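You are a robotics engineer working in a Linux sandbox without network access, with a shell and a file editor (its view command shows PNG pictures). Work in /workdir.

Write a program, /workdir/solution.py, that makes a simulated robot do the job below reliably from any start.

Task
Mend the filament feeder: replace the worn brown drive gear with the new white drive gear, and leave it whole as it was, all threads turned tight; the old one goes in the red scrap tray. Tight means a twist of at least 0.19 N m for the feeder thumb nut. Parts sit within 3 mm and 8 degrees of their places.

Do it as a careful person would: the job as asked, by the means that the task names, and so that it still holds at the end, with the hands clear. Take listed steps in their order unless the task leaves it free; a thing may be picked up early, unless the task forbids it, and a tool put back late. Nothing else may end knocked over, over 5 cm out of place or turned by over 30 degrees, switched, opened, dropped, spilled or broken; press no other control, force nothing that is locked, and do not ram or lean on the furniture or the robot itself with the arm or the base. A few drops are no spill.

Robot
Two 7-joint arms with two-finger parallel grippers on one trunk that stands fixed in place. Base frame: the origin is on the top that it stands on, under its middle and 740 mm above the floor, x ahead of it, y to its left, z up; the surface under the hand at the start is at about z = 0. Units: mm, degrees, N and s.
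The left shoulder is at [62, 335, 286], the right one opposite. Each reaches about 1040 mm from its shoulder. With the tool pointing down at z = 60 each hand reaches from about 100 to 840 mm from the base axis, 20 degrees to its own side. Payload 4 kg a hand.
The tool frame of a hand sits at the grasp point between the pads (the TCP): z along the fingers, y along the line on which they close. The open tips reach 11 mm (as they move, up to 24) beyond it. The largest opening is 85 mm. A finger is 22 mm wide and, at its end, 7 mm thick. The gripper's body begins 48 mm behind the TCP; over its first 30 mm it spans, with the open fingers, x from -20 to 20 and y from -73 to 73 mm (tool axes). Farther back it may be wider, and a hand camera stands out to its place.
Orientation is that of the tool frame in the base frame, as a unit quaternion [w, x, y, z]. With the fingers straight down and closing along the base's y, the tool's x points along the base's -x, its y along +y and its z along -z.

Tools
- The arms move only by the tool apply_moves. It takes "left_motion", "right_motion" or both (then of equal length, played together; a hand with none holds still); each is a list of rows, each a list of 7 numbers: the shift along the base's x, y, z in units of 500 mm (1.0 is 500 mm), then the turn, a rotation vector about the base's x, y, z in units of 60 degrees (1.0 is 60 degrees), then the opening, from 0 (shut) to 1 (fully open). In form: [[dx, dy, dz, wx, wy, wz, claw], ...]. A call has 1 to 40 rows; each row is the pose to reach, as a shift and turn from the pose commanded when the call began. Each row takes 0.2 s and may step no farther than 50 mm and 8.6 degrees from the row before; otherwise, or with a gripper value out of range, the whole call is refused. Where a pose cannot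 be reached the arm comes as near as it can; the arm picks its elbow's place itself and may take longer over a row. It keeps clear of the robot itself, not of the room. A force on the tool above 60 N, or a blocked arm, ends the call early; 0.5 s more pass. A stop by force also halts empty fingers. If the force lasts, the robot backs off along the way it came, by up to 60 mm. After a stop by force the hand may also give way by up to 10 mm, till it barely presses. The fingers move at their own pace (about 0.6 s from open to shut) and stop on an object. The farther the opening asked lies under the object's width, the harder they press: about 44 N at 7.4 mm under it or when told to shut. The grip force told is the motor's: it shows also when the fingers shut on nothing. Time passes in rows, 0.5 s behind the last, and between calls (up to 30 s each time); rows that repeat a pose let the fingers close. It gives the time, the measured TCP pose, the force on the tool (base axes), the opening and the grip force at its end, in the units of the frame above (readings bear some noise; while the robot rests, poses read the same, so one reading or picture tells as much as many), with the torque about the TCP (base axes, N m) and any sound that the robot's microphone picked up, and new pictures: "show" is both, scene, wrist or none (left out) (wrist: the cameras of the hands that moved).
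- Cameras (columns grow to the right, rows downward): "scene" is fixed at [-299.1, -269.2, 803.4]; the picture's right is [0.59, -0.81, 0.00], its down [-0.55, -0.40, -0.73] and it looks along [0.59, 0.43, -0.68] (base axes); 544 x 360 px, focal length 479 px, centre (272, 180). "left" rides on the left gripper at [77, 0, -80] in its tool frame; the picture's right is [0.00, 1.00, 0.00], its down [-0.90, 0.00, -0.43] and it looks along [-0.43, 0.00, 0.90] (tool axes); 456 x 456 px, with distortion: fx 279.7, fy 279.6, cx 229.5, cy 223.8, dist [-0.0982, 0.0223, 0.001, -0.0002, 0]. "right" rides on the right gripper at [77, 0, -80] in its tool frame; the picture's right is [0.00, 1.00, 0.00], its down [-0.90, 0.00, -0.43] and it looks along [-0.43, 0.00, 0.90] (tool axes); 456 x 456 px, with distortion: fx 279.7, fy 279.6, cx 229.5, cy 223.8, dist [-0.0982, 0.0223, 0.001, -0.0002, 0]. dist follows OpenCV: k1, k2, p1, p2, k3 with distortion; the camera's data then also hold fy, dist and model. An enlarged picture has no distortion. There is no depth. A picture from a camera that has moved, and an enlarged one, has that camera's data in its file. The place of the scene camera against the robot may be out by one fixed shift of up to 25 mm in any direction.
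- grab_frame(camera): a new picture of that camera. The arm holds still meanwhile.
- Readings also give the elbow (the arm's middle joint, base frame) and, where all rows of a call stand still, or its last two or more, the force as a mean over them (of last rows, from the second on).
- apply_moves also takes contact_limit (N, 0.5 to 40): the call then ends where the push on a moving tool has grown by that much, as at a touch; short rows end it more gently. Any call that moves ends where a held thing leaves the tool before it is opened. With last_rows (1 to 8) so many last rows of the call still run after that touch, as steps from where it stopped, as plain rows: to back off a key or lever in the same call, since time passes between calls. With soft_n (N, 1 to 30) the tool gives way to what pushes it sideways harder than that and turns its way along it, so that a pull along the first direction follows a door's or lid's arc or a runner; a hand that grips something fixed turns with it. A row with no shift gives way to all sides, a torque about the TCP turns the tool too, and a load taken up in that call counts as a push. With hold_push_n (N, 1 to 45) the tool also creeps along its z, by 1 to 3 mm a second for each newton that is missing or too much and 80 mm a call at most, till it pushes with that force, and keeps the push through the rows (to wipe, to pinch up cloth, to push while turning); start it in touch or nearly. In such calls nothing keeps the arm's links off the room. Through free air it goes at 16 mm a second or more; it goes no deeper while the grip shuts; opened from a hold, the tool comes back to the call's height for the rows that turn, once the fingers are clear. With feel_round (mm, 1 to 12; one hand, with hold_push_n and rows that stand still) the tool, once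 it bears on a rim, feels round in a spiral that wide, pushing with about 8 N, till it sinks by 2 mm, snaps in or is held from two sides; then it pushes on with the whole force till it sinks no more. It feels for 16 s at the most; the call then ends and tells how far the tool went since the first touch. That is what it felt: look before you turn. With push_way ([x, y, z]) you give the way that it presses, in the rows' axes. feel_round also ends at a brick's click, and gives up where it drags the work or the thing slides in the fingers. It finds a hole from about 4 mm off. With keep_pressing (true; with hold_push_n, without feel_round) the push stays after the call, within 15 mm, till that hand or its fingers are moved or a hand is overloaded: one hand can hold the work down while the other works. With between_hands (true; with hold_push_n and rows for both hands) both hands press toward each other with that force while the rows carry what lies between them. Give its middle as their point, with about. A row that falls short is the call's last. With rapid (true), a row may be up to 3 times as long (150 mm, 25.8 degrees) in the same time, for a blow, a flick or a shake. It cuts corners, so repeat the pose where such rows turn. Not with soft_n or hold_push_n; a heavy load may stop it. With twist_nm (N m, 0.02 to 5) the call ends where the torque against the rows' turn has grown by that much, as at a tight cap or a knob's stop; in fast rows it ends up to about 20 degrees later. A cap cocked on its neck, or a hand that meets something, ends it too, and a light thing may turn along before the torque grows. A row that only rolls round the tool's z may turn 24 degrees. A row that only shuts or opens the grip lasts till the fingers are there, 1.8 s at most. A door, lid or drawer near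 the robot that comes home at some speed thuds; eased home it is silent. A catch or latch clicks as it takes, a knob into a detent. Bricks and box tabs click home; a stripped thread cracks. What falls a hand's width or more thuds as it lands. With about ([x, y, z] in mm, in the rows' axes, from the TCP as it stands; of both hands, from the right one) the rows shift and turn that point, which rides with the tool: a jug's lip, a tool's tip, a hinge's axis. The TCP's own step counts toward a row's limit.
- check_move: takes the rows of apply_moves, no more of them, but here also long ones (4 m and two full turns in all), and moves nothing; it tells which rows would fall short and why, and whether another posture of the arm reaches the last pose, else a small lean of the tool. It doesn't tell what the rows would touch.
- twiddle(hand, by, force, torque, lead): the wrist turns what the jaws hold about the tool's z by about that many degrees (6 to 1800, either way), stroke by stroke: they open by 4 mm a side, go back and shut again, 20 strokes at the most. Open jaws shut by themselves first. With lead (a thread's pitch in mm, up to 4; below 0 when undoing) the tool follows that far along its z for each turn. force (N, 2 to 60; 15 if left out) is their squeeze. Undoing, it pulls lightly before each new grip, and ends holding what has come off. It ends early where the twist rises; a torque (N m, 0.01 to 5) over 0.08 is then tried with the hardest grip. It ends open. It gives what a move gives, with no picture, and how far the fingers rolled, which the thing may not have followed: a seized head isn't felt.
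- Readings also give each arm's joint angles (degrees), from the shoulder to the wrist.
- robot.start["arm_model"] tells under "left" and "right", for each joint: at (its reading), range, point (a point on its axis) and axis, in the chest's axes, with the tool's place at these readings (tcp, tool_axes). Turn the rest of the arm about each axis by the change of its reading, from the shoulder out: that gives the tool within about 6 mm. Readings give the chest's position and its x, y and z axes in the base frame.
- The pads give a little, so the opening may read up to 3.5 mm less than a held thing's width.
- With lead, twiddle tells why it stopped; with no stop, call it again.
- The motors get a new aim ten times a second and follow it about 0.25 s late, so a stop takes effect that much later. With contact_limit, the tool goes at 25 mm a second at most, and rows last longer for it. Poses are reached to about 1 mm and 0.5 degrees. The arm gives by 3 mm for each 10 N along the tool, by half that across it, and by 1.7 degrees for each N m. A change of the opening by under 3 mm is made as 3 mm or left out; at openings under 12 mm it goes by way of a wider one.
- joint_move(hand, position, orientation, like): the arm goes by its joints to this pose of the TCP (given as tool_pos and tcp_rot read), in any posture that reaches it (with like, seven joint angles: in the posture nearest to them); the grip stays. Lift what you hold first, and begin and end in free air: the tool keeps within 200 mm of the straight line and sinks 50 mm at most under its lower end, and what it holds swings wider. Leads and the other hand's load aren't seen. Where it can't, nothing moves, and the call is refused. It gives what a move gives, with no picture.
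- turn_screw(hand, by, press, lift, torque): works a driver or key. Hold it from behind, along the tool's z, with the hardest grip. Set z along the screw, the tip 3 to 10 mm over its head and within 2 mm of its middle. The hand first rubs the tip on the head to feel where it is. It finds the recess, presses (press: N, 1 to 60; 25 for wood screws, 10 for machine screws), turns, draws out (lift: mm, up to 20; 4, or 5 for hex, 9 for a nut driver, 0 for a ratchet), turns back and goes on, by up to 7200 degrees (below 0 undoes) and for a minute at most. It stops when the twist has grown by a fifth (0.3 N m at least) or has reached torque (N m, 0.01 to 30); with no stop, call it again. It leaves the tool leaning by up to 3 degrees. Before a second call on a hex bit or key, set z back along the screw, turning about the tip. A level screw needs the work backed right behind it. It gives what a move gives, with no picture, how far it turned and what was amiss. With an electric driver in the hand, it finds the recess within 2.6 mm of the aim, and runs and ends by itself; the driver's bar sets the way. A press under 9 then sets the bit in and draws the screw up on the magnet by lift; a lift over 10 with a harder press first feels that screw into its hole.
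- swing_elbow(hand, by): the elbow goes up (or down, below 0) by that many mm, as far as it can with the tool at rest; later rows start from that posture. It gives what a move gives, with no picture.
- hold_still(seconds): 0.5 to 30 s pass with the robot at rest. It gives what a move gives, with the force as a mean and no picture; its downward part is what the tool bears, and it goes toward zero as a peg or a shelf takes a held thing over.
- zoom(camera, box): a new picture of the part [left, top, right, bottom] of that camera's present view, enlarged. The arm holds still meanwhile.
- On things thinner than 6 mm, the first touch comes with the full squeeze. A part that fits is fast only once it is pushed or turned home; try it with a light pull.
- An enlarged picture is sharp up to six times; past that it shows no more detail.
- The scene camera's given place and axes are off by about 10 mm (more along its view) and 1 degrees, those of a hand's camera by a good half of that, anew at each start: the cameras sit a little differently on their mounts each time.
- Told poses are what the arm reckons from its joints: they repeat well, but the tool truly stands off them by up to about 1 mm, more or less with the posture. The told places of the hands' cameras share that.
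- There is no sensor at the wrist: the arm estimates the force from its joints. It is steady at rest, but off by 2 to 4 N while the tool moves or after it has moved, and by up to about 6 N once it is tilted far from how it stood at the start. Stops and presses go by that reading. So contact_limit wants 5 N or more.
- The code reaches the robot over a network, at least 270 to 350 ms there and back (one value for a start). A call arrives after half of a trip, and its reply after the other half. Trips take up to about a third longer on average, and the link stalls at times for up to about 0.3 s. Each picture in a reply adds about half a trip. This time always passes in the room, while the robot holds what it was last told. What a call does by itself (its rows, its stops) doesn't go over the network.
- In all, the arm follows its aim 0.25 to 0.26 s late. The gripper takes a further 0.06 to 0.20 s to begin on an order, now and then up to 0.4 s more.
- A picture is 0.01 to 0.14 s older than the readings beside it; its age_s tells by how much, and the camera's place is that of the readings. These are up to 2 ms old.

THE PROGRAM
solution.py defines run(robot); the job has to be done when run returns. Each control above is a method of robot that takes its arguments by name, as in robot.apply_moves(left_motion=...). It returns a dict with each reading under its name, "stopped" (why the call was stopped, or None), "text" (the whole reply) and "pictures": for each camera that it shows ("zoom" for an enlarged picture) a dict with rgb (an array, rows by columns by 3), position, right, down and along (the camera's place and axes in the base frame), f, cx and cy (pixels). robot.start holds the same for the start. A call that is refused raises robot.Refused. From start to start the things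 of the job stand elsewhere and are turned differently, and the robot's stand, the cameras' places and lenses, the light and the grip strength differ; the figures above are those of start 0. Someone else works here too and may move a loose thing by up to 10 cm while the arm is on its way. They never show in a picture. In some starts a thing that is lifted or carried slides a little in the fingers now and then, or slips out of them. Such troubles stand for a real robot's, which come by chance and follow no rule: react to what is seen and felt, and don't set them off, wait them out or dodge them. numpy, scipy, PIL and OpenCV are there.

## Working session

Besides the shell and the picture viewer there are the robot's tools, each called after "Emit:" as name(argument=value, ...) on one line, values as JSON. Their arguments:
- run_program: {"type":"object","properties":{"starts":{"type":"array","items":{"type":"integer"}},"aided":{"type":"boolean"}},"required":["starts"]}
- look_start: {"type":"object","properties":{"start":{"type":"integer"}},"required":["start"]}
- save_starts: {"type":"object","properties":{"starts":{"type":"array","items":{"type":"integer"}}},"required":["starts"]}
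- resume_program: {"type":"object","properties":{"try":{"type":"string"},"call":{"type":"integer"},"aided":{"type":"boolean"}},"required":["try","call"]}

Start 0 reads:
clock: 0.0
left_tool_pos: [412.1, 472.5, 318.4]
left_tcp_rot: [0.0, 0.0, 1.0, 0.0]
left_ft_force: [0.0, 0.0, 0.0]
left_wrist_torque: [0.0, 0.01, 0.0]
left_gripper_width: 85.2
left_grasp_force: 0.0
left_joint angles: [19.6, 12.8, 52.5, 94.4, -10.3, 77.9, -145.6]
left_elbow: [155.0, 304.1, 694.9]
right_tool_pos: [376.2, 2.8, 314.6]
right_tcp_rot: [0.0, 0.001, 1.0, 0.002]
right_ft_force: [0.0, 0.0, 0.0]
right_wrist_torque: [0.0, 0.01, 0.0]
right_gripper_width: 85.2
right_grasp_force: 0.0
right_joint angles: [46.8, 20.7, 0.8, 79.4, -0.4, 79.8, 133.9]
right_elbow: [165.9, -224.9, 679.1]
chest position: [0.2, -0.1, 285.9]
chest axes: [[1.0, -0.0004, 0.0], [0.0004, 1.0, 0.0], [0.0, 0.0, 1.0]]
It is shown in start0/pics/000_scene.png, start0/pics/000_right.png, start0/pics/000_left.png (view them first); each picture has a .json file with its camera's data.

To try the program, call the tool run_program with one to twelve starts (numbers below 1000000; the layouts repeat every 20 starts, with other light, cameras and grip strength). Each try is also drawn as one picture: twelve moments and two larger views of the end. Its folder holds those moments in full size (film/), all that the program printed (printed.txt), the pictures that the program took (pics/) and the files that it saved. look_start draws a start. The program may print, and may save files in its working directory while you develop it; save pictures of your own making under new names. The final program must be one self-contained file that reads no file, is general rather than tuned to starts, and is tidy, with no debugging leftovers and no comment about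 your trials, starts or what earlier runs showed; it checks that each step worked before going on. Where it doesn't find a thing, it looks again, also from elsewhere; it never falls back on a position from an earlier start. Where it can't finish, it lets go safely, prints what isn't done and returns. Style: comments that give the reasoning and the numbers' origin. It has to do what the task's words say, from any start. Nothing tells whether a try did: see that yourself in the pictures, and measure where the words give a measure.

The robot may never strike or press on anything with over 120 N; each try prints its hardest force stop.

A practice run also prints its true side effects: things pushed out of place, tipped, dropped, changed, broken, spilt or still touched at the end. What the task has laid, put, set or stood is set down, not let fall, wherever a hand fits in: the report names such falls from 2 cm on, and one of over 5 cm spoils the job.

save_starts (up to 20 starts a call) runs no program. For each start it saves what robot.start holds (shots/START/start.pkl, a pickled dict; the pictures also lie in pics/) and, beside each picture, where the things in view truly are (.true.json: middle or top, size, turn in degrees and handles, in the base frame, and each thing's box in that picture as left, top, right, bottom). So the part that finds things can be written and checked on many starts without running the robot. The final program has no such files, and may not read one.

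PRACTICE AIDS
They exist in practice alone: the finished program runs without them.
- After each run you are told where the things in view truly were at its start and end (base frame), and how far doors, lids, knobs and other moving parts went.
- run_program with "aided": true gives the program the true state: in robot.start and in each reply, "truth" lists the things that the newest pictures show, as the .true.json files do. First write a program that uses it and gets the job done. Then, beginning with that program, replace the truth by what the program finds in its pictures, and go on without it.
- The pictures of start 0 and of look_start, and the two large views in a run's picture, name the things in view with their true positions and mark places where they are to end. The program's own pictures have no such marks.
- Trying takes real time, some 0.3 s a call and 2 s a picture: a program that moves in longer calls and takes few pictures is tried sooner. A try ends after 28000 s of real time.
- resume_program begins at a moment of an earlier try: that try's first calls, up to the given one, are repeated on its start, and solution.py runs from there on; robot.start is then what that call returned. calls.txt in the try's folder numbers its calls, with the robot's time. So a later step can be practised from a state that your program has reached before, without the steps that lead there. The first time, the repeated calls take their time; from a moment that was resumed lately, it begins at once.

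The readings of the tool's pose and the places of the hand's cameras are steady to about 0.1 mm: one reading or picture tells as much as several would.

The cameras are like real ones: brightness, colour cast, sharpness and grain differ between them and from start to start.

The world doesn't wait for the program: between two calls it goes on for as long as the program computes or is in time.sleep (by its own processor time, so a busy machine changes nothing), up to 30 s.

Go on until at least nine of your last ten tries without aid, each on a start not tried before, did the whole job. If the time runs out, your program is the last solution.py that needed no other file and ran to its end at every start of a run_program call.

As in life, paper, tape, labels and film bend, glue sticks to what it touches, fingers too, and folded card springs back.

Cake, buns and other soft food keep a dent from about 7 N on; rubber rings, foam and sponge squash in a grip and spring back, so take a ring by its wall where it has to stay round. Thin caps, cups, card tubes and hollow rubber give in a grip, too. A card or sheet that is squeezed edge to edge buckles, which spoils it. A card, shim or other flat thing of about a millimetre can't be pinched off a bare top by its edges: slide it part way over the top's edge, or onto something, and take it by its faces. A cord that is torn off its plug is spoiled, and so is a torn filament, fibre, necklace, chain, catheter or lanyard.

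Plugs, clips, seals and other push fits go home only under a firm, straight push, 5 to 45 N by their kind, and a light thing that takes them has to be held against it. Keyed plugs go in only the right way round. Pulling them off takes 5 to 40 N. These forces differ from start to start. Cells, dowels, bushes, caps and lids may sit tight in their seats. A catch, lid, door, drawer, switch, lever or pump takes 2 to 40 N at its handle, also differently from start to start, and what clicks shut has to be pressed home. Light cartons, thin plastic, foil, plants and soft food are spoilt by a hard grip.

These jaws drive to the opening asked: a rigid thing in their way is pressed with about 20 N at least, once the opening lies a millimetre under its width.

```bash
cd /workdir; ls -laR . | head -50; cat start0/pics/*.json; nproc; free -g; python3 -V
```

```text
.:
total 16
drwxr-xr-x  4 agent agent 4096 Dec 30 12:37 .
drwxr-xr-x 22 root  root  4096 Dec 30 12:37 ..
drwxr-xr-x  2 agent agent 4096 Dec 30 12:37 pics
drwxr-xr-x  3 agent agent 4096 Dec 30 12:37 start0

./pics:
total 8
drwxr-xr-x 2 agent agent 4096 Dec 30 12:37 .
drwxr-xr-x 4 agent agent 4096 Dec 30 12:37 ..

./start0:
total 12
drwxr-xr-x 3 agent agent 4096 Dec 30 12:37 .
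drwxr-xr-x 4 agent agent 4096 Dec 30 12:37 ..
drwxr-xr-x 2 agent agent 4096 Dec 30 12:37 pics

./start0/pics:
total 832
drwxr-xr-x 2 agent agent   4096 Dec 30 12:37 .
drwxr-xr-x 3 agent agent   4096 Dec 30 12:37 ..
-rw-r--r-- 1 agent agent    272 Jan  1  1970 000_left.json
-rw-r--r-- 1 agent agent 304326 Jan  1  1970 000_left.png
-rw-r--r-- 1 agent agent    266 Jan  1  1970 000_right.json
-rw-r--r-- 1 agent agent 233730 Jan  1  1970 000_right.png
-rw-r--r-- 1 agent agent    196 Jan  1  1970 000_scene.json
-rw-r--r-- 1 agent agent 283277 Jan  1  1970 000_scene.png
{"position": [335.5, 472.4, 398.3], "right": [0.0012, 1.0, -0.0004], "down": [0.9031, -0.0008, 0.4295], "along": [0.4295, -0.0009, -0.9031], "f": 279.7, "cx": 229.5, "cy": 223.8, "fy": 279.6, "dist": [-0.0982, 0.0223, 0.001, -0.0002, 0], "model": "radial", "age_s": 0.016}{"position": [298.9, 2.5, 394.5], "right": [0.0022, 1.0, 0.002], "down": [0.9024, -0.003, 0.4308], "along": [0.4308, 0.0009, -0.9025], "f": 279.7, "cx": 229.5, "cy": 223.8, "fy": 279.6, "dist": [-0.0982, 0.0223, 0.001, -0.0002, 0], "model": "radial", "age_s": 0.029}{"position": [-299.1, -269.2, 803.4], "right": [0.592, -0.8059, 0.0], "down": [-0.5488, -0.4031, -0.7324], "along": [0.5902, 0.4336, -0.6809], "f": 478.6, "cx": 272.0, "cy": 180.0, "age_s": 0.093}2
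               total        used        free      shared  buff/cache   available
Mem:               3           0           3           0           0           3
Swap:              0           0           0
Python 3.13.15
```

View /workdir/start0/pics/000_scene.png

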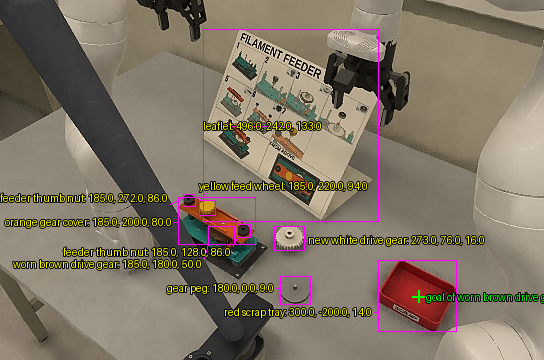

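View /workdir/start0/pics/000_right.png

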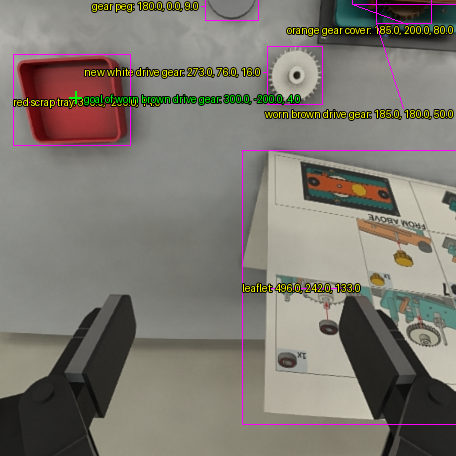

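View /workdir/start0/pics/000_left.png

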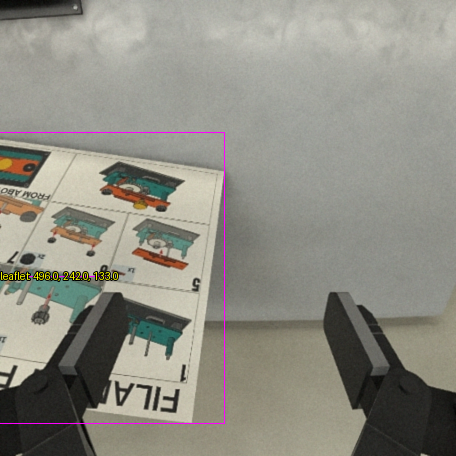

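Emit:
save_starts(starts=[0,1,2,3,4,5,6,7,8,9,10,11,12,13,14,15,16,17,18,19])

```text
shots/0: start.pkl, pics/000_scene.true.json, pics/000_right.true.json, pics/000_left.true.json
shots/1: start.pkl, pics/000_scene.true.json, pics/000_right.true.json, pics/000_left.true.json
shots/2: start.pkl, pics/000_scene.true.json, pics/000_right.true.json, pics/000_left.true.json
shots/3: start.pkl, pics/000_scene.true.json, pics/000_right.true.json, pics/000_left.true.json
shots/4: start.pkl, pics/000_scene.true.json, pics/000_right.true.json, pics/000_left.true.json
shots/5: start.pkl, pics/000_scene.true.json, pics/000_right.true.json, pics/000_left.true.json
shots/6: start.pkl, pics/000_scene.true.json, pics/000_right.true.json, pics/000_left.true.json
shots/7: start.pkl, pics/000_scene.true.json, pics/000_right.true.json, pics/000_left.true.json
shots/8: start.pkl, pics/000_scene.true.json, pics/000_right.true.json, pics/000_left.true.json
shots/9: start.pkl, pics/000_scene.true.json, pics/000_right.true.json, pics/000_left.true.json
shots/10: start.pkl, pics/000_scene.true.json, pics/000_right.true.json, pics/000_left.true.json
shots/11: start.pkl, pics/000_scene.true.json, pics/000_right.true.json, pics/000_left.true.json
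shots/12: start.pkl, pics/000_scene.true.json, pics/000_right.true.json, pics/000_left.true.json
shots/13: start.pkl, pics/000_scene.true.json, pics/000_right.true.json, pics/000_left.true.json
shots/14: start.pkl, pics/000_scene.true.json, pics/000_right.true.json, pics/000_left.true.json
shots/15: start.pkl, pics/000_scene.true.json, pics/000_right.true.json, pics/000_left.true.json
shots/16: start.pkl, pics/000_scene.true.json, pics/000_right.true.json, pics/000_left.true.json
shots/17: start.pkl, pics/000_scene.true.json, pics/000_right.true.json, pics/000_left.true.json
shots/18: start.pkl, pics/000_scene.true.json, pics/000_right.true.json, pics/000_left.true.json
shots/19: start.pkl, pics/000_scene.true.json, pics/000_right.true.json, pics/000_left.true.json
```

```bash
cd /workdir; ls -R shots/0; cat shots/0/pics/000_scene.true.json; echo; python3 -c "
import pickle
s=pickle.load(open('shots/0/start.pkl','rb'))
for k,v in s.items():
    if k=='pictures':
        for c,p in v.items(): print(c,{a:(b if a!='rgb' else b.shape) for a,b in p.items()})
    else: print(k,v)
"
```

```text
shots/0:
pics
start.pkl

shots/0/pics:
000_left.json
000_left.png
000_left.true.json
000_right.json
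000_right.png
000_right.true.json
000_scene.json
000_scene.png
000_scene.true.json
{"time_s": 0.0, "things": [{"name": "new white drive gear", "centre": [273.0, 76.0, 16.0], "size": [64.0, 63.0, 32.0], "yaw": 160.0, "tilt": 0, "foot_top_z": [0.0, 32.0], "box": [274, 226, 304, 250]}, {"name": "orange gear cover", "centre": [185.0, 200.0, 80.0], "size": [168.0, 40.0, 12.0], "yaw": -90.0, "tilt": 0, "foot_top_z": [74.0, 86.0], "box": [178, 197, 255, 244]}, {"name": "feeder thumb nut", "centre": [185.0, 272.0, 86.0], "size": [25.0, 25.0, 14.0], "yaw": -90.0, "tilt": 0, "foot_top_z": [79.0, 93.0], "box": [183, 194, 195, 206]}, {"name": "feeder thumb nut", "centre": [185.0, 128.0, 86.0], "size": [25.0, 25.0, 14.0], "yaw": -90.0, "tilt": 0, "foot_top_z": [79.0, 93.0], "box": [237, 224, 250, 237]}, {"name": "yellow feed wheel", "centre": [185.0, 220.0, 94.0], "size": [32.0, 32.0, 19.0], "yaw": -90.0, "tilt": 0, "foot_top_z": [84.0, 103.0], "box": [199, 200, 215, 215]}, {"name": "worn brown drive gear", "centre": [185.0, 180.0, 50.0], "size": [64.0, 63.0, 32.0], "yaw": -90.0, "tilt": 0, "foot_top_z": [34.0, 66.0], "box": [208, 226, 234, 244]}, {"name": "red scrap tray inside", "top": [300.0, -200.0, 4.0], "size": [110.0, 90.0], "yaw": -90.0}, {"name": "leaflet", "centre": [496.0, 242.0, 133.0], "size": [420.0, 193.0, 265.0], "yaw": -100.0, "tilt": 0, "foot_top_z": [0.0, 265.0], "box": [203, 29, 378, 221]}, {"name": "gear peg", "centre": [180.0, 0.0, 9.0], "size": [60.0, 60.0, 18.0], "yaw": -90.0, "tilt": 0, "foot_top_z": [0.0, 18.0], "box": [280, 276, 310, 304]}, {"name": "red scrap tray", "centre": [300.0, -200.0, 14.0], "size": [120.0, 100.0, 28.0], "yaw": -90.0, "tilt": 0, "foot_top_z": [0.0, 28.0], "box": [378, 260, 456, 331]}]}
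stopped None
text clock: 0.0
left_tool_pos: [412.1, 472.5, 318.4]
left_tcp_rot: [0.0, 0.0, 1.0, 0.0]
left_ft_force: [0.0, 0.0, 0.0]
left_wrist_torque: [0.0, 0.01, 0.0]
left_gripper_width: 85.2
left_grasp_force: 0.0
left_joint angles: [19.6, 12.8, 52.5, 94.4, -10.3, 77.9, -145.6]
left_elbow: [155.0, 304.1, 694.9]
right_tool_pos: [376.2, 2.8, 314.6]
right_tcp_rot: [0.0, 0.001, 1.0, 0.002]
right_ft_force: [0.0, 0.0, 0.0]
right_wrist_torque: [0.0, 0.01, 0.0]
right_gripper_width: 85.2
right_grasp_force: 0.0
right_joint angles: [46.8, 20.7, 0.8, 79.4, -0.4, 79.8, 133.9]
right_elbow: [165.9, -224.9, 679.1]
chest position: [0.2, -0.1, 285.9]
chest axes: [[1.0, -0.0004, 0.0], [0.0004, 1.0, 0.0], [0.0, 0.0, 1.0]]
clock 0.0
left_tool_pos [412.1, 472.5, 318.4]
left_tcp_rot [0.0, 0.0, 1.0, 0.0]
left_ft_force [0.0, 0.0, 0.0]
left_wrist_torque [0.0, 0.01, 0.0]
left_gripper_width 85.2
left_grasp_force 0.0
left_joint angles [19.6, 12.8, 52.5, 94.4, -10.3, 77.9, -145.6]
left_elbow [155.0, 304.1, 694.9]
right_tool_pos [376.2, 2.8, 314.6]
right_tcp_rot [0.0, 0.001, 1.0, 0.002]
right_ft_force [0.0, 0.0, 0.0]
right_wrist_torque [0.0, 0.01, 0.0]
right_gripper_width 85.2
right_grasp_force 0.0
right_joint angles [46.8, 20.7, 0.8, 79.4, -0.4, 79.8, 133.9]
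right_elbow [165.9, -224.9, 679.1]
chest position [0.2, -0.1, 285.9]
chest axes [[1.0, -0.0004, 0.0], [0.0004, 1.0, 0.0], [0.0, 0.0, 1.0]]
scene {'position': array([-299.1, -269.2,  803.4]), 'right': array([ 0.592 , -0.8059,  0.    ]), 'down': array([-0.5488, -0.4031, -0.7324]), 'along': array([ 0.5902,  0.4336, -0.6809]), 'f': 478.6, 'cx': 272.0, 'cy': 180.0, 'age_s': 0.093, 'rgb': (360, 544, 3)}
right {'position': array([298.9,   2.5, 394.5]), 'right': array([0.0022, 1.    , 0.002 ]), 'down': array([ 0.9024, -0.003 ,  0.4308]), 'along': array([ 4.308e-01,  9.000e-04, -9.025e-01]), 'f': 279.7, 'cx': 229.5, 'cy': 223.8, 'fy': 279.6, 'dist': array([-0.0982,  0.0223,  0.001 , -0.0002,  0.    ]), 'model': 'radial', 'age_s': 0.029, 'rgb': (456, 456, 3)}
left {'position': array([335.5, 472.4, 398.3]), 'right': array([ 1.2e-03,  1.0e+00, -4.0e-04]), 'down': array([ 9.031e-01, -8.000e-04,  4.295e-01]), 'along': array([ 4.295e-01, -9.000e-04, -9.031e-01]), 'f': 279.7, 'cx': 229.5, 'cy': 223.8, 'fy': 279.6, 'dist': array([-0.0982,  0.0223,  0.001 , -0.0002,  0.    ]), 'model': 'radial', 'age_s': 0.016, 'rgb': (456, 456, 3)}
arm_model {'left': {'at': [19.62, 12.77, 52.54, 94.45, -10.31, 77.91, -145.59], 'range': [[-175.0, 175.0], [-126.0, 126.0], [-175.0, 175.0], [2.0, 145.0], [-175.0, 175.0], [-117.0, 117.0], [-175.0, 175.0]], 'point': [[60.0, 330.0, -128.3], [61.8, 335.1, 0.0], [107.7, 325.5, 205.2], [154.9, 304.5, 409.3], [326.4, 414.4, 364.5], [411.9, 472.8, 342.3], [412.0, 472.7, 174.8]], 'axis': [[0.0, 0.0, -1.0], [0.3358, 0.9419, 0.0], [0.2082, -0.0742, 0.9753], [-0.5249, 0.8329, 0.1754], [0.8067, 0.5526, -0.2096], [-0.5651, 0.825, 0.0004], [-0.0003, 0.0003, -1.0]], 'slides': [False, False, False, False, False, False, False], 'tcp': [411.9, 472.7, 32.8], 'tool_axes': [[-1.0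, 0.0001, 0.0003], [0.0001, 1.0, 0.0003], [-0.0003, 0.0003, -1.0]]}, 'right': {'at': [46.79, 20.73, 0.78, 79.37, -0.35, 79.76, 133.92], 'range': [[-175.0, 175.0], [-126.0, 126.0], [-175.0, 175.0], [2.0, 145.0], [-175.0, 175.0], [-117.0, 117.0], [-175.0, 175.0]], 'point': [[60.0, -330.0, -128.3], [63.9, -333.7, 0.0], [119.6, -283.8, 196.8], [166.0, -225.1, 393.5], [303.9, -73.0, 356.9], [376.2, 2.1, 338.4], [376.2, 2.7, 170.9]], 'axis': [[0.0, 0.0, 1.0], [-0.7288, 0.6847, 0.0], [-0.2424, -0.258, -0.9352], [-0.72, 0.6939, -0.0048], [-0.6838, -0.7083, 0.1753], [-0.7193, 0.6947, 0.0013], [-0.0008, -0.0026, 1.0]], 'slides': [False, False, False, False, False, False, False], 'tcp': [376.3, 3.1, 28.9], 'tool_axes': [[-1.0, 0.0014, -0.0008], [0.0014, 1.0, 0.0026], [0.0008, 0.0026, -1.0]]}}
```

```bash
cd /workdir; python3 -c "
import json,pickle,glob
for i in range(20):
    s=pickle.load(open(f'shots/{i}/start.pkl','rb'))
    print('---',i,s['left_tool_pos'],s['right_tool_pos'],s['scene']['position'], s['scene']['f'], s['right']['f'], s['chest position'])
    seen={}
    for c in ['scene','left','right']:
        for t in json.load(open(f'shots/{i}/pics/000_{c}.true.json'))['things']:
            seen.setdefault((t['name'],tuple(t.get('centre',t.get('top')))),[t,[]])[1].append(c[0])
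    for k in sorted(seen):
        t,cs=seen[k]
        if 'inside' in k[0]: continue
        print('   ',k[0],k[1],t['size'],t['yaw'],''.join(cs))
"
python3 -c "
from PIL import Image
im=Image.new('RGB',(544*3,360*4))
for k in range(2):
  im=Image.new('RGB',(544*3,360*4))
  for i in range(12):
    j=k*12+i
    if j<20: im.paste(Image.open(f'shots/{j}/pics/000_scene.png'),(544*(i%3),360*(i//3)))
  im.save(f'pics/all{k}.png')
"
```

```text
Traceback (most recent call last):
  File "<string>", line 5, in <module>
    print('---',i,s['left_tool_pos'],s['right_tool_pos'],s['scene']['position'], s['scene']['f'], s['right']['f'], s['chest position'])
                                                         ~^^^^^^^^^
KeyError: 'scene'
```

View /workdir/pics/all0.png

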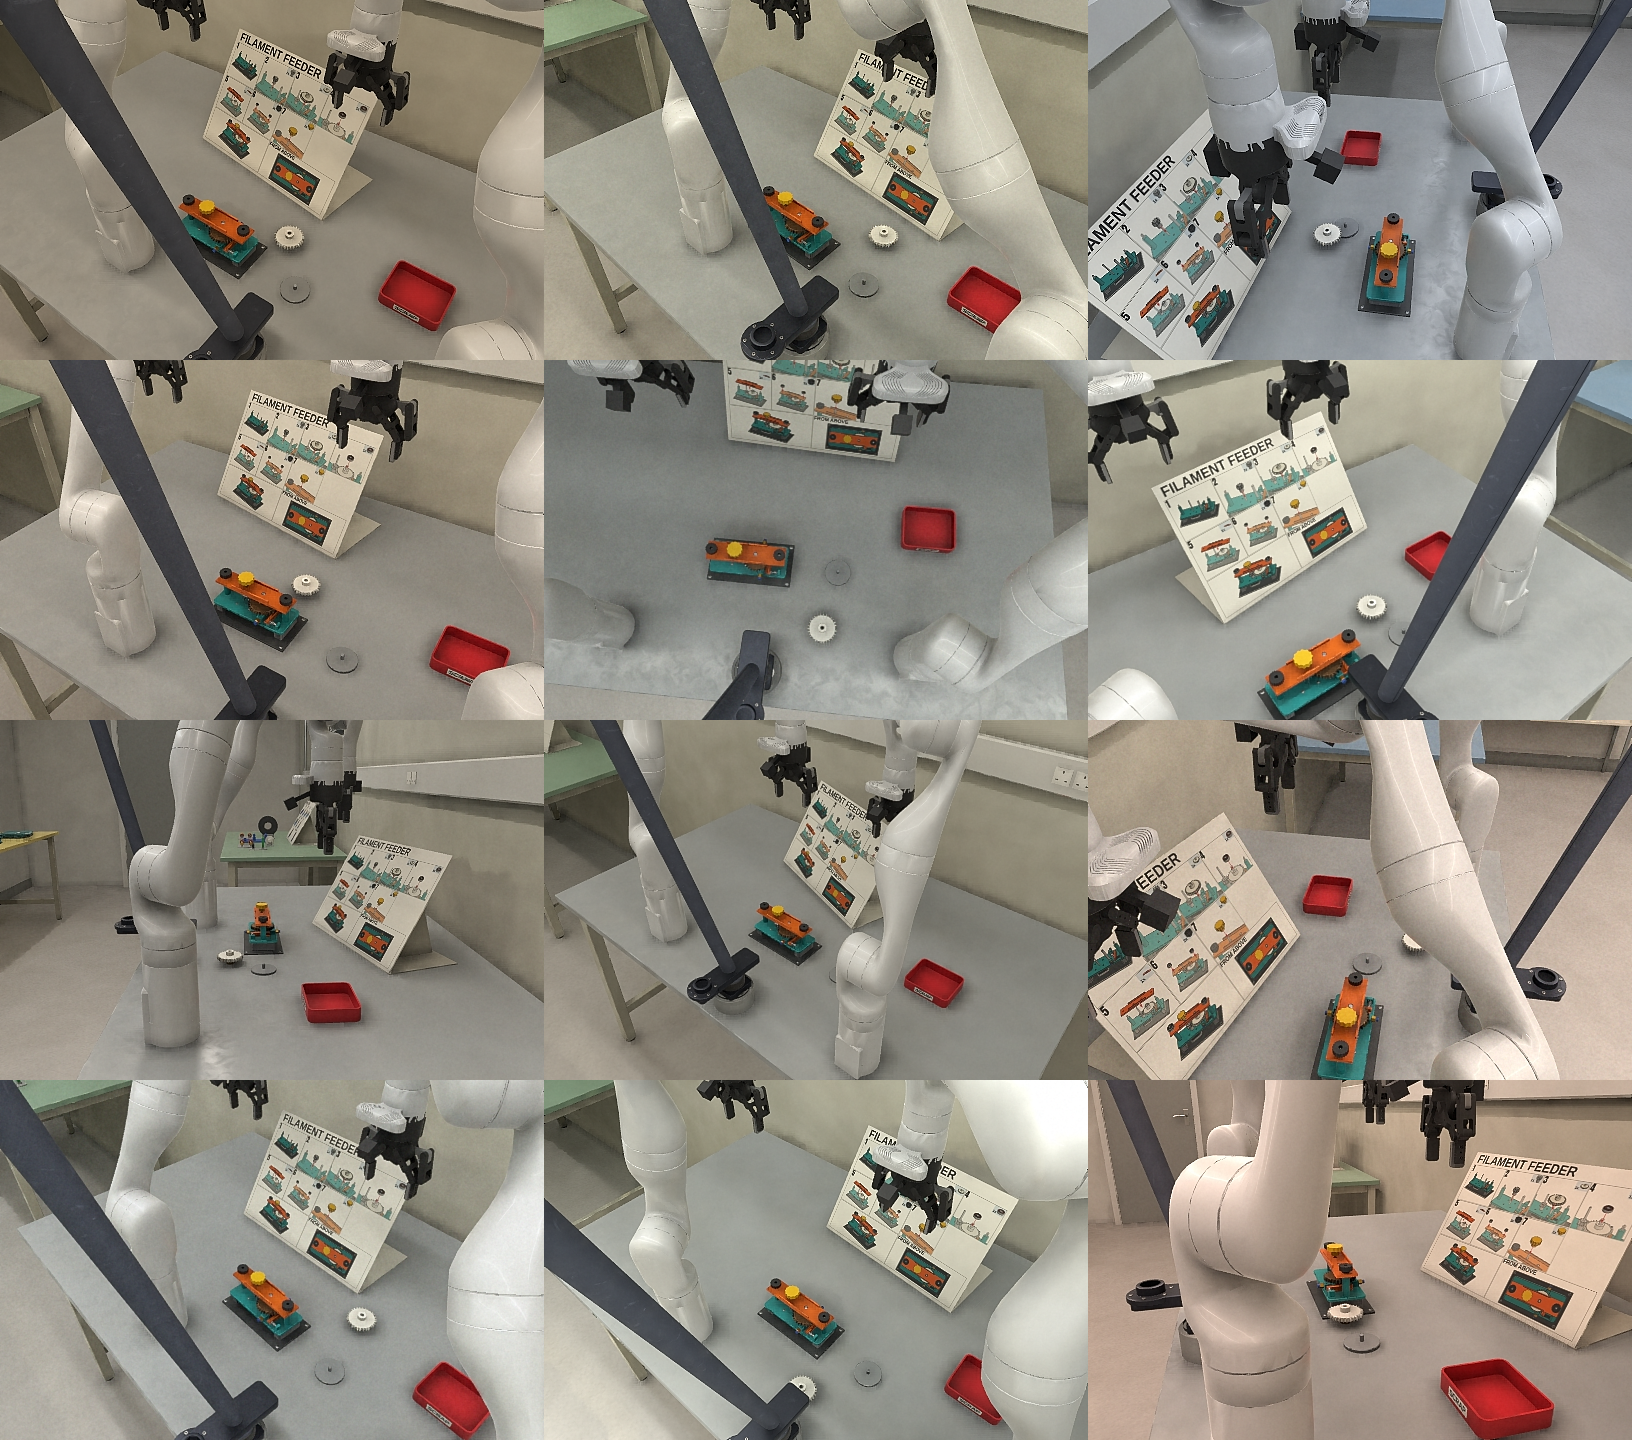

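```bash
cd /workdir; python3 -c "
import json,pickle,glob
for i in range(20):
    s=pickle.load(open(f'shots/{i}/start.pkl','rb'))
    P=s['pictures']
    print('---',i,s['left_tool_pos'],s['right_tool_pos'],P['scene']['position'], P['right']['f'],P['left']['f'], s['chest position'],s['left_joint angles'][-1],s['right_joint angles'][-1])
    seen={}
    for c in ['scene','left','right']:
        for t in json.load(open(f'shots/{i}/pics/000_{c}.true.json'))['things']:
            seen.setdefault((t['name'],tuple(t.get('centre',t.get('top')))),[t,[]])[1].append(c[0])
    out=[]
    for k in sorted(seen):
        t,cs=seen[k]
        if 'inside' in k[0] or 'nut' in k[0]: continue
        out.append('%s %s %d'%(k[0][:7],[int(a) for a in k[1]],t['yaw'])+(str(t['size']) if 'leaf' in k[0] or 'tray' in k[0] else ''))
    print('; '.join(out))
"
```

```text
--- 0 [412.1, 472.5, 318.4] [376.2, 2.8, 314.6] [-299.1 -269.2  803.4] 279.7 279.7 [0.2, -0.1, 285.9] -145.6 133.9
gear pe [180, 0, 9] -90; leaflet [496, 242, 133] -100[420.0, 193.0, 265.0]; new whi [273, 76, 16] 160; orange  [185, 200, 80] -90; red scr [300, -200, 14] -90[120.0, 100.0, 28.0]; worn br [185, 180, 50] -90; yellow  [185, 220, 94] -90
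--- 1 [429.9, 456.4, 330.9] [369.7, 69.8, 347.9] [-313.8 -349.1  742.5] 279.7 279.7 [-0.2, 0.0, 285.8] -147.0 -24.8
gear pe [180, 0, 9] -90; leaflet [504, 150, 133] -97[420.0, 193.0, 265.0]; new whi [304, 44, 16] -86; orange  [185, 200, 80] -90; red scr [300, -200, 14] -90[120.0, 100.0, 28.0]; steel p [185, 220, 46] -72; worn br [185, 180, 50] -90; yellow  [185, 220, 94] -90
--- 2 [373.2, 395.1, 338.9] [376.1, 19.1, 317.6] [185.6 761.5 727.2] 279.7 279.7 [-0.1, 0.0, 285.8] -119.0 133.6
gear pe [344, 88, 9] -94; leaflet [599, 253, 133] -97[420.0, 193.0, 265.0]; new whi [378, 126, 16] -60; orange  [235, 200, 80] -90; red scr [350, -200, 14] -90[120.0, 100.0, 28.0]; worn br [235, 180, 50] -90; yellow  [235, 220, 94] -90
--- 3 [473.7, 572.6, 314.4] [375.8, 3.3, 365.4] [-320.1 -293.   744.6] 279.7 279.7 [0.0, 0.1, 285.6] -137.3 133.9
gear pe [230, -50, 9] -90; leaflet [619, 287, 133] -101[420.0, 193.0, 265.0]; new whi [359, 104, 16] 159; orange  [235, 150, 80] -90; red scr [350, -250, 14] -90[120.0, 100.0, 28.0]; steel p [235, 170, 46] -72; worn br [235, 130, 50] -90; yellow  [235, 170, 94] -90
--- 4 [419.6, 187.8, 341.7] [411.8, -205.1, 354.3] [  10.5 -112.7  946.5] 279.7 279.7 [0.0, 0.1, 285.8] 150.9 139.1
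gear pe [230, -150, 9] -90; leaflet [630, -62, 133] -93[420.0, 193.0, 265.0]; new whi [100, -126, 16] -144; orange  [235, 50, 80] -90; red scr [350, -350, 14] -90[120.0, 100.0, 28.0]; worn br [235, 30, 50] -90; yellow  [235, 70, 94] -90
--- 5 [425.9, 173.7, 366.0] [360.5, -108.1, 376.1] [-308.4  288.9  768.3] 279.7 279.7 [0.1, 0.0, 285.8] 137.3 140.5
gear pe [130, -150, 9] -90; leaflet [492, -65, 133] -80[420.0, 193.0, 265.0]; new whi [213, -134, 16] -152; orange  [135, 50, 80] -90; steel p [135, 70, 46] -72; worn br [135, 30, 50] -90; yellow  [135, 70, 94] -90
--- 6 [516.4, 490.2, 304.7] [376.0, 3.3, 280.4] [  177.2 -1143.5   435.9] 279.7 279.7 [-0.0, -0.1, 286.1] -138.3 133.6
gear pe [230, -50, 9] -90; leaflet [544, 133, 133] -74[420.0, 193.0, 265.0]; new whi [151, 2, 16] -85; orange  [235, 150, 80] -90; red scr [350, -250, 14] -90[120.0, 100.0, 28.0]; worn br [235, 130, 50] -90; yellow  [235, 170, 94] -90
--- 7 [357.3, 118.3, 369.2] [438.9, -137.4, 305.6] [-511.3 -677.5  918. ] 279.7 279.7 [-0.1, 0.0, 286.1] 141.5 141.1
gear pe [230, -150, 9] -90; leaflet [554, 103, 133] -109[420.0, 193.0, 265.0]; new whi [347, -195, 16] 22; orange  [235, 50, 80] -90; red scr [350, -350, 14] -90[120.0, 100.0, 28.0]; worn br [235, 30, 50] -90; yellow  [235, 70, 94] -90
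--- 8 [456.8, 294.3, 327.6] [370.4, -67.4, 376.2] [162.4 630.1 692.7] 279.7 279.7 [-0.1, 0.1, 286.0] -134.8 139.9
gear pe [230, -100, 9] -90; leaflet [528, 18, 133] -104[420.0, 193.0, 265.0]; new whi [135, -169, 16] -161; orange  [235, 100, 80] -90; red scr [350, -300, 14] -90[120.0, 100.0, 28.0]; worn br [235, 80, 50] -90; yellow  [235, 120, 94] -90
--- 9 [484.4, 551.0, 286.4] [451.6, 84.5, 303.8] [-201.8 -362.   788.1] 279.7 279.7 [-0.2, -0.0, 285.8] -139.0 133.7
gear pe [230, 0, 9] -90; leaflet [528, 311, 133] -90[420.0, 193.0, 265.0]; new whi [369, 38, 16] -13; orange  [235, 200, 80] -90; red scr [350, -200, 14] -90[120.0, 100.0, 28.0]; worn br [235, 180, 50] -90; yellow  [235, 220, 94] -90
--- 10 [380.8, 435.9, 356.0] [375.2, 2.2, 324.8] [-177.  -266.9  834.2] 279.7 279.7 [0.0, -0.1, 285.9] -143.9 135.2
gear pe [230, -50, 9] -90; leaflet [602, 94, 133] -95[420.0, 193.0, 265.0]; new whi [105, 29, 16] 107; orange  [235, 150, 80] -90; red scr [350, -250, 14] -90[120.0, 100.0, 28.0]; worn br [235, 130, 50] -90; yellow  [235, 170, 94] -90
--- 11 [404.5, 456.8, 335.5] [376.1, -11.9, 290.2] [  52.9 -722.8  367.6] 279.7 279.7 [0.0, -0.0, 285.8] -145.3 133.9
gear pe [230, -50, 9] -90; leaflet [593, 65, 133] -77[420.0, 193.0, 265.0]; new whi [223, 36, 16] 82; orange  [235, 150, 80] -90; red scr [350, -250, 14] -90[120.0, 100.0, 28.0]; worn br [235, 130, 50] -90; yellow  [235, 170, 94] -90
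--- 12 [489.6, 481.1, 339.7] [375.9, -8.4, 352.8] [-225.1 -508.2  730.7] 279.7 279.7 [0.0, 0.0, 285.7] -139.2 135.2
gear pe [180, -50, 9] -90; leaflet [489, 179, 133] -98[420.0, 193.0, 265.0]; new whi [75, 191, 16] 67; orange  [185, 150, 80] -90; red scr [300, -250, 14] -90[120.0, 100.0, 28.0]; worn br [185, 130, 50] -90; yellow  [185, 170, 94] -90
--- 13 [382.4, 385.4, 308.8] [375.3, 28.9, 353.4] [-206.6  417.7  832.1] 279.7 279.7 [0.1, -0.0, 285.7] 135.9 131.9
gear pe [230, -50, 9] -90; leaflet [576, 273, 133] -83[420.0, 193.0, 265.0]; new whi [107, 72, 16] -142; orange  [235, 150, 80] -90; red scr [350, -250, 14] -90[120.0, 100.0, 28.0]; worn br [235, 130, 50] -90; yellow  [235, 170, 94] -90
--- 14 [499.7, 499.9, 325.1] [375.7, -24.0, 324.8] [ 54.7 834.8 668.2] 279.7 279.7 [-0.1, 0.1, 285.7] -138.3 134.8
gear pe [230, -50, 9] -90; leaflet [619, 182, 133] -86[420.0, 193.0, 265.0]; orange  [235, 150, 80] -90; red scr [350, -250, 14] -90[120.0, 100.0, 28.0]; worn br [235, 130, 50] -90; yellow  [235, 170, 94] -90
--- 15 [405.2, 527.2, 308.4] [375.4, 16.4, 305.9] [-111.2  205.9 1028.8] 279.7 279.7 [0.1, 0.1, 285.9] -140.3 132.3
gear pe [180, 0, 9] -90; leaflet [486, 123, 133] -81[420.0, 193.0, 265.0]; new whi [85, 112, 16] 77; orange  [185, 200, 80] -90; red scr [300, -200, 14] -90[120.0, 100.0, 28.0]; worn br [185, 180, 50] -90; yellow  [185, 220, 94] -90
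--- 16 [421.0, 185.2, 354.3] [420.1, -186.3, 384.4] [-111.2 -561.6  814.6] 279.7 279.7 [0.0, 0.0, 285.7] 152.0 146.7
gear pe [230, -150, 9] -90; leaflet [578, 128, 133] -92[420.0, 193.0, 265.0]; new whi [92, -124, 16] -34; orange  [235, 50, 80] -90; red scr [350, -350, 14] -90[120.0, 100.0, 28.0]; worn br [235, 30, 50] -90; yellow  [235, 70, 94] -90
--- 17 [406.2, 514.5, 353.3] [370.0, 65.6, 257.6] [-155.   240.7 1015.9] 279.7 279.7 [0.1, -0.0, 285.7] -145.0 128.8
gear pe [180, 0, 9] -90; leaflet [463, 156, 133] -80[420.0, 193.0, 265.0]; new whi [277, 30, 16] 103; orange  [185, 200, 80] -90; red scr [300, -200, 14] -90[120.0, 100.0, 28.0]; worn br [185, 180, 50] -90; yellow  [185, 220, 94] -90
--- 18 [408.8, 211.0, 304.8] [482.6, -250.1, 303.4] [-291.2  311.4  653.2] 279.7 279.7 [-0.0, -0.0, 285.7] 128.9 139.7
gear pe [180, -150, 9] -90; leaflet [524, -56, 133] -78[420.0, 193.0, 265.0]; new whi [257, -182, 16] 87; orange  [185, 50, 80] -90; red scr [300, -350, 14] -90[120.0, 100.0, 28.0]; steel p [185, 70, 46] -72; worn br [185, 30, 50] -90; yellow  [185, 70, 94] -90
--- 19 [444.4, 442.6, 357.8] [374.5, 33.4, 301.8] [-262.4 -353.3  795. ] 279.7 279.7 [0.1, -0.0, 285.7] -146.0 132.3
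gear pe [180, -50, 9] -90; leaflet [583, 186, 133] -97[420.0, 193.0, 265.0]; new whi [314, 74, 16] -106; orange  [185, 150, 80] -90; red scr [300, -250, 14] -90[120.0, 100.0, 28.0]; worn br [185, 130, 50] -90; yellow  [185, 170, 94] -90
```

```bash
mkdir -p /workdir/dev; cd /workdir; cat > dev/base.py <<'EOF'
import math
import numpy as np
import cv2
from scipy.spatial.transform import Rotation as Rot

DOWN = np.array([[-1., 0, 0], [0, 1, 0], [0, 0, -1]])
def rz(a): return Rot.from_euler('z', a, degrees=True).as_matrix()
def ry(a): return Rot.from_euler('y', a, degrees=True).as_matrix()
def rx(a): return Rot.from_euler('x', a, degrees=True).as_matrix()
def q2m(q): return Rot.from_quat([q[1], q[2], q[3], q[0]]).as_matrix()
def m2q(m):
    q = Rot.from_matrix(m).as_quat(); return [q[3], q[0], q[1], q[2]]

class Arm:
    def __init__(s, robot, side):
        s.r = robot; s.side = side
        s.last = robot.start
        s.p = np.array(robot.start[side + '_tool_pos'], float)
        s.R = q2m(robot.start[side + '_tcp_rot'])
        s.g = 1.0
    def pos(s): return np.array(s.last[s.side + '_tool_pos'], float)
    def rot(s): return q2m(s.last[s.side + '_tcp_rot'])
    def sync(s): s.p = s.pos(); s.R = s.rot()
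    def rows(s, p, R, g, step=40, astep=8, hold=0):
        d = np.array(p, float) - s.p
        w = Rot.from_matrix(R @ s.R.T).as_rotvec(degrees=True)
        n = max(1, int(math.ceil(max(np.linalg.norm(d) / step, np.linalg.norm(w) / astep))))
        out = [list(d * k / n / 500) + list(w * k / n / 60) + [g] for k in range(1, n + 1)]
        return out + [out[-1]] * hold
    def go(s, p=None, R=None, g=None, step=40, astep=8, hold=0, **kw):
        p = s.p if p is None else np.array(p, float)
        R = s.R if R is None else R
        g = s.g if g is None else g
        rows = s.rows(p, R, g, step, astep, hold)
        rows = [[float(a) for a in r] for r in rows]
        s.last = s.r.apply_moves(**{s.side + '_motion': rows}, **kw)
        s.p, s.R, s.g = p, R, g
        if s.last['stopped']:
            print('STOP', s.last['stopped']); s.sync()
        return s.last
    def say(s, tag=''):
        l = s.last; d = s.side
        print(tag, 't=%.1f' % l['clock'], l[d + '_tool_pos'], l[d + '_tcp_rot'], 'F', l[d + '_ft_force'], 'T', l[d + '_wrist_torque'], 'w', l[d + '_gripper_width'], l[d + '_grasp_force'], l[d + '_joint angles'])
EOF
cat > dev/e1.py <<'EOF'
def run(robot):
    L = Arm(robot, 'left'); R = Arm(robot, 'right')
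    print(robot.start.keys())
    for t in robot.start['truth']: print(t)
    z = robot.zoom(camera='scene', box=[200, 25, 380, 225])
    print(z['text'], {k: (v if k != 'rgb' else v.shape) for k, v in z['pictures']['zoom'].items()})
    robot.zoom(camera='scene', box=[170, 185, 275, 285])
    R.go([376, -200, 330])
    # look at leaflet
    L.go([400, 300, 400])
    L.go([330, 280, 300], DOWN @ ry(0))
    L.go([330, 270, 280], rz(-10) @ ry(-25) @ DOWN, show='wrist'); L.say()
    print(L.last['text'])
    for b in ([60,60,260,260],[200,60,400,260],[60,200,260,400],[200,200,400,400]):
        robot.zoom(camera='left', box=b)
    L.go([260, 200, 250], DOWN, show='wrist'); L.say()
    L.go([185, 200, 200], DOWN, show='wrist'); L.say()
    robot.zoom(camera='left', box=[100, 100, 360, 360])
    L.go([230, 200, 180], ry(25.5) @ DOWN, show='wrist'); L.say()
    robot.zoom(camera='left', box=[100, 100, 360, 360])
    L.go([280, 200, 140], ry(55) @ DOWN, show='wrist'); L.say()
    robot.zoom(camera='left', box=[100, 100, 360, 360])
    for t in L.last['truth']: print(t)
EOF
cat dev/base.py dev/e1.py > solution.py
```

```text
(no output)
```

Emit:
run_program(starts=[0], aided=true)

```text
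start 0: the program ran to its end; ended at 19 s after 17 calls; force stops 0; side effects: none; picture: runs/002_start0/film.png
truly, at the start (base frame, mm): new white drive gear middle [273.0, 76.0, 16.0], turned 160.0 degrees; orange gear cover middle [185.0, 200.0, 80.0], turned -90.0 degrees; feeder thumb nut middle [185.0, 272.0, 86.0], turned -90.0 degrees; feeder thumb nut middle [185.0, 128.0, 86.0], turned -90.0 degrees; yellow feed wheel middle [185.0, 220.0, 94.0], turned -90.0 degrees; worn brown drive gear middle [185.0, 180.0, 50.0], turned -90.0 degrees; red scrap tray inside top [300.0, -200.0, 4.0], turned -90.0 degrees; leaflet middle [496.0, 242.0, 133.0], turned -100.0 degrees; gear peg middle [180.0, 0.0, 9.0], turned -90.0 degrees; red scrap tray middle [300.0, -200.0, 14.0], turned -90.0 degrees
truly, at the end (base frame, mm): steel pinion middle [185.0, 220.0, 46.0], turned -72.0 degrees; new white drive gear middle [273.0, 76.0, 16.0], turned 160.0 degrees; orange gear cover middle [185.0, 200.0, 80.0], turned -90.0 degrees; feeder thumb nut middle [185.0, 272.0, 86.0], turned -90.0 degrees; feeder thumb nut middle [185.0, 128.0, 86.0], turned -90.0 degrees; yellow feed wheel middle [185.0, 220.0, 94.0], turned -90.0 degrees; worn brown drive gear middle [185.0, 180.0, 50.0], turned -90.0 degrees; red scrap tray inside top [300.0, -200.0, 4.0], turned -90.0 degrees; leaflet middle [496.0, 242.0, 133.0], turned -100.0 degrees; gear peg middle [180.0, 0.0, 9.0], turned -90.0 degrees; red scrap tray middle [300.0, -200.0, 14.0], turned -90.0 degrees
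.2, -0.5]
right_wrist_torque: [0.02, 0.18, 0.12]
right_gripper_width: 85.2
right_grasp_force: 0.0
right_joint angles: [27.5, 4.5, 6.0, 97.7, -0.6, 77.8, 158.5]
right_elbow: [91.9, -319.0, 704.9]
left joints allow a turn about the tool's z of: [340.0, -90.0]
chest position: [0.2, -0.1, 285.9]
chest axes: [[1.0, 0.0, 0.0], [0.0, 1.0, 0.0], [0.0, 0.0, 1.0]]
 t=12.4 [259.5, 200.5, 250.3] [0.0, 0.0, 1.0, 0.003] F [-0.3, 1.5, 0.1] T [-0.13, 0.06, -0.14] w 85.2 0.1 [112.3, 38.3, 123.9, 124.4, -31.1, 80.7, -156.2]
 t=13.9 [183.7, 200.4, 200.2] [0.001, 0.001, 1.0, -0.001] F [-0.6, 0.8, -1.6] T [-0.01, -0.2, -0.04] w 85.2 0.0 [126.4, 42.8, 131.8, 138.5, -31.6, 75.4, -156.9]
 t=16.1 [229.8, 200.2, 180.1] [-0.222, 0.0, 0.975, 0.002] F [-0.6, 2.3, 0.2] T [-0.29, -0.2, 0.06] w 85.2 0.0 [79.6, 40.7, 87.1, 122.7, -33.2, 86.4, -152.2]
 t=18.3 [278.9, 200.4, 139.8] [-0.462, 0.002, 0.887, 0.002] F [0.3, 1.5, 2.1] T [-0.06, -0.31, 0.07] w 85.2 0.0 [50.2, 62.7, 61.9, 98.8, -33.8, 108.1, -148.2]
{'name': 'steel pinion', 'centre': [185.0, 220.0, 46.0], 'size': [24.0, 23.0, 23.0], 'yaw': -72.0, 'tilt': 0, 'foot_top_z': [34.0, 57.0]}
{'name': 'new white drive gear', 'centre': [273.0, 76.0, 16.0], 'size': [64.0, 63.0, 32.0], 'yaw': 160.0, 'tilt': 0, 'foot_top_z': [0.0, 32.0]}
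{'name': 'orange gear cover', 'centre': [185.0, 200.0, 80.0], 'size': [168.0, 40.0, 12.0], 'yaw': -90.0, 'tilt': 0, 'foot_top_z': [74.0, 86.0]}
{'name': 'feeder thumb nut', 'centre': [185.0, 272.0, 86.0], 'size': [25.0, 25.0, 14.0], 'yaw': -90.0, 'tilt': 0, 'foot_top_z': [79.0, 93.0]}
{'name': 'feeder thumb nut', 'centre': [185.0, 128.0, 86.0], 'size': [25.0, 25.0, 14.0], 'yaw': -90.0, 'tilt': 0, 'foot_top_z': [79.0, 93.0]}
{'name': 'yellow feed wheel', 'centre': [185.0, 220.0, 94.0], 'size': [32.0, 32.0, 19.0], 'yaw': -90.0, 'tilt': 0, 'foot_top_z': [84.0, 103.0]}
{'name': 'worn brown drive gear', 'centre': [185.0, 180.0, 50.0], 'size': [64.0, 63.0, 32.0], 'yaw': -90.0, 'tilt': 0, 'foot_top_z': [34.0, 66.0]}
{'name': 'red scrap tray inside', 'top': [300.0, -200.0, 4.0], 'size': [110.0, 90.0], 'yaw': -90.0}
{'name': 'leaflet', 'centre': [496.0, 242.0, 133.0], 'size': [420.0, 193.0, 265.0], 'yaw': -100.0, 'tilt': 0, 'foot_top_z': [0.0, 265.0]}
{'name': 'gear peg', 'centre': [180.0, 0.0, 9.0], 'size': [60.0, 60.0, 18.0], 'yaw': -90.0, 'tilt': 0, 'foot_top_z': [0.0, 18.0]}
{'name': 'red scrap tray', 'centre': [300.0, -200.0, 14.0], 'size': [120.0, 100.0, 28.0], 'yaw': -90.0, 'tilt': 0, 'foot_top_z': [0.0, 28.0]}
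```

```bash
cd /workdir; ls runs/002_start0 runs/002_start0/pics; cat runs/002_start0/calls.txt; grep -v "^{" runs/002_start0/printed.txt | head -60
```

```text
runs/002_start0:
calls.txt
film
film.png
pics
printed.txt
solution.py

runs/002_start0/pics:
000_left.json
000_left.png
000_right.json
000_right.png
000_scene.json
000_scene.png
001_zoom.json
001_zoom.png
002_zoom.json
002_zoom.png
007_left.json
007_left.png
008_zoom.json
008_zoom.png
009_zoom.json
009_zoom.png
010_zoom.json
010_zoom.png
011_zoom.json
011_zoom.png
013_left.json
013_left.png
014_left.json
014_left.png
015_zoom.json
015_zoom.png
016_left.json
016_left.png
018_zoom.json
018_zoom.png
019_left.json
019_left.png
020_zoom.json
020_zoom.png
1 0.2 s zoom
2 0.6 s zoom
3 2.9 s apply_moves
4 5.3 s apply_moves
5 7.1 s apply_moves
6 8.8 s apply_moves
7 9.3 s zoom
8 9.7 s zoom
9 10.2 s zoom
10 10.6 s zoom
11 12.4 s apply_moves
12 13.9 s apply_moves
13 14.3 s zoom
14 16.1 s apply_moves
15 16.6 s zoom
16 18.3 s apply_moves
17 18.7 s zoom
dict_keys(['stopped', 'text', 'clock', 'left_tool_pos', 'left_tcp_rot', 'left_ft_force', 'left_wrist_torque', 'left_gripper_width', 'left_grasp_force', 'left_joint angles', 'left_elbow', 'right_tool_pos', 'right_tcp_rot', 'right_ft_force', 'right_wrist_torque', 'right_gripper_width', 'right_grasp_force', 'right_joint angles', 'right_elbow', 'chest position', 'chest axes', 'truth', 'pictures', 'arm_model'])
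1.80 times; it has an f, cx and cy of its own {'position': array([-299.1, -269.2,  803.4]), 'right': array([ 0.592 , -0.8059,  0.    ]), 'down': array([-0.5488, -0.4031, -0.7324]), 'along': array([ 0.5902,  0.4336, -0.6809]), 'f': 861.5, 'cx': 239.6, 'cy': 279.0, 'age_s': 0.064, 'rgb': (360, 544, 3)}
 t=8.8 [330.2, 270.6, 280.8] [0.216, 0.086, 0.973, -0.017] F [-2.5, 2.5, -2.2] T [-0.43, -0.48, -0.32] w 85.2 0.0 [123.2, 33.4, 149.6, 133.6, -36.7, 59.8, -127.7]
clock: 8.8
left_tool_pos: [330.2, 270.6, 280.8]
left_tcp_rot: [0.216, 0.086, 0.973, -0.017]
left_ft_force: [-2.5, 2.5, -2.2]
left_wrist_torque: [-0.43, -0.48, -0.32]
left_gripper_width: 85.2
left_grasp_force: 0.0
left_joint angles: [123.2, 33.4, 149.6, 133.6, -36.7, 59.8, -127.7]
left_elbow: [-54.1, 124.1, 635.0]
right_tool_pos: [375.9, -199.7, 329.8]
right_tcp_rot: [0.0, 0.001, 1.0, 0.001]
right_ft_force: [1.1, -0.2, -0.5]
right_wrist_torque: [0.02, 0.18, 0.12]
right_gripper_width: 85.2
right_grasp_force: 0.0
right_joint angles: [27.5, 4.5, 6.0, 97.7, -0.6, 77.8, 158.5]
right_elbow: [91.9, -319.0, 704.9]
left joints allow a turn about the tool's z of: [340.0, -90.0]
chest position: [0.2, -0.1, 285.9]
chest axes: [[1.0, 0.0, 0.0], [0.0, 1.0, 0.0], [0.0, 0.0, 1.0]]
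 t=12.4 [259.5, 200.5, 250.3] [0.0, 0.0, 1.0, 0.003] F [-0.3, 1.5, 0.1] T [-0.13, 0.06, -0.14] w 85.2 0.1 [112.3, 38.3, 123.9, 124.4, -31.1, 80.7, -156.2]
 t=13.9 [183.7, 200.4, 200.2] [0.001, 0.001, 1.0, -0.001] F [-0.6, 0.8, -1.6] T [-0.01, -0.2, -0.04] w 85.2 0.0 [126.4, 42.8, 131.8, 138.5, -31.6, 75.4, -156.9]
 t=16.1 [229.8, 200.2, 180.1] [-0.222, 0.0, 0.975, 0.002] F [-0.6, 2.3, 0.2] T [-0.29, -0.2, 0.06] w 85.2 0.0 [79.6, 40.7, 87.1, 122.7, -33.2, 86.4, -152.2]
 t=18.3 [278.9, 200.4, 139.8] [-0.462, 0.002, 0.887, 0.002] F [0.3, 1.5, 2.1] T [-0.06, -0.31, 0.07] w 85.2 0.0 [50.2, 62.7, 61.9, 98.8, -33.8, 108.1, -148.2]
```

```bash
cd /workdir; cat > dev/mont.py <<'EOF'
import sys
from PIL import Image
def mont(files, out, cols=2, scale=1.0, rot=0):
    ims=[Image.open(f).convert('RGB') for f in files]
    if rot: ims=[i.rotate(rot,expand=True) for i in ims]
    ims=[i.resize((int(i.width*scale),int(i.height*scale)),Image.LANCZOS) for i in ims]
    w=max(i.width for i in ims);h=max(i.height for i in ims)
    rows=(len(ims)+cols-1)//cols
    m=Image.new('RGB',(w*cols,h*rows))
    for k,i in enumerate(ims): m.paste(i,(w*(k%cols),h*(k//cols)))
    m.save(out)
if __name__=='__main__':
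    out,cols,scale,rot=sys.argv[1:5]
    mont(sys.argv[5:],out,int(cols),float(scale),int(rot))
EOF
P=runs/002_start0/pics; python3 dev/mont.py pics/a.png 2 1.5 180 $P/011_zoom.png $P/010_zoom.png $P/009_zoom.png $P/008_zoom.png;  python3 dev/mont.py pics/b.png 3 1.1 0 $P/001_zoom.png $P/002_zoom.png $P/007_left.png $P/015_zoom.png $P/018_zoom.png $P/020_zoom.png
```

```text
(no output)
```

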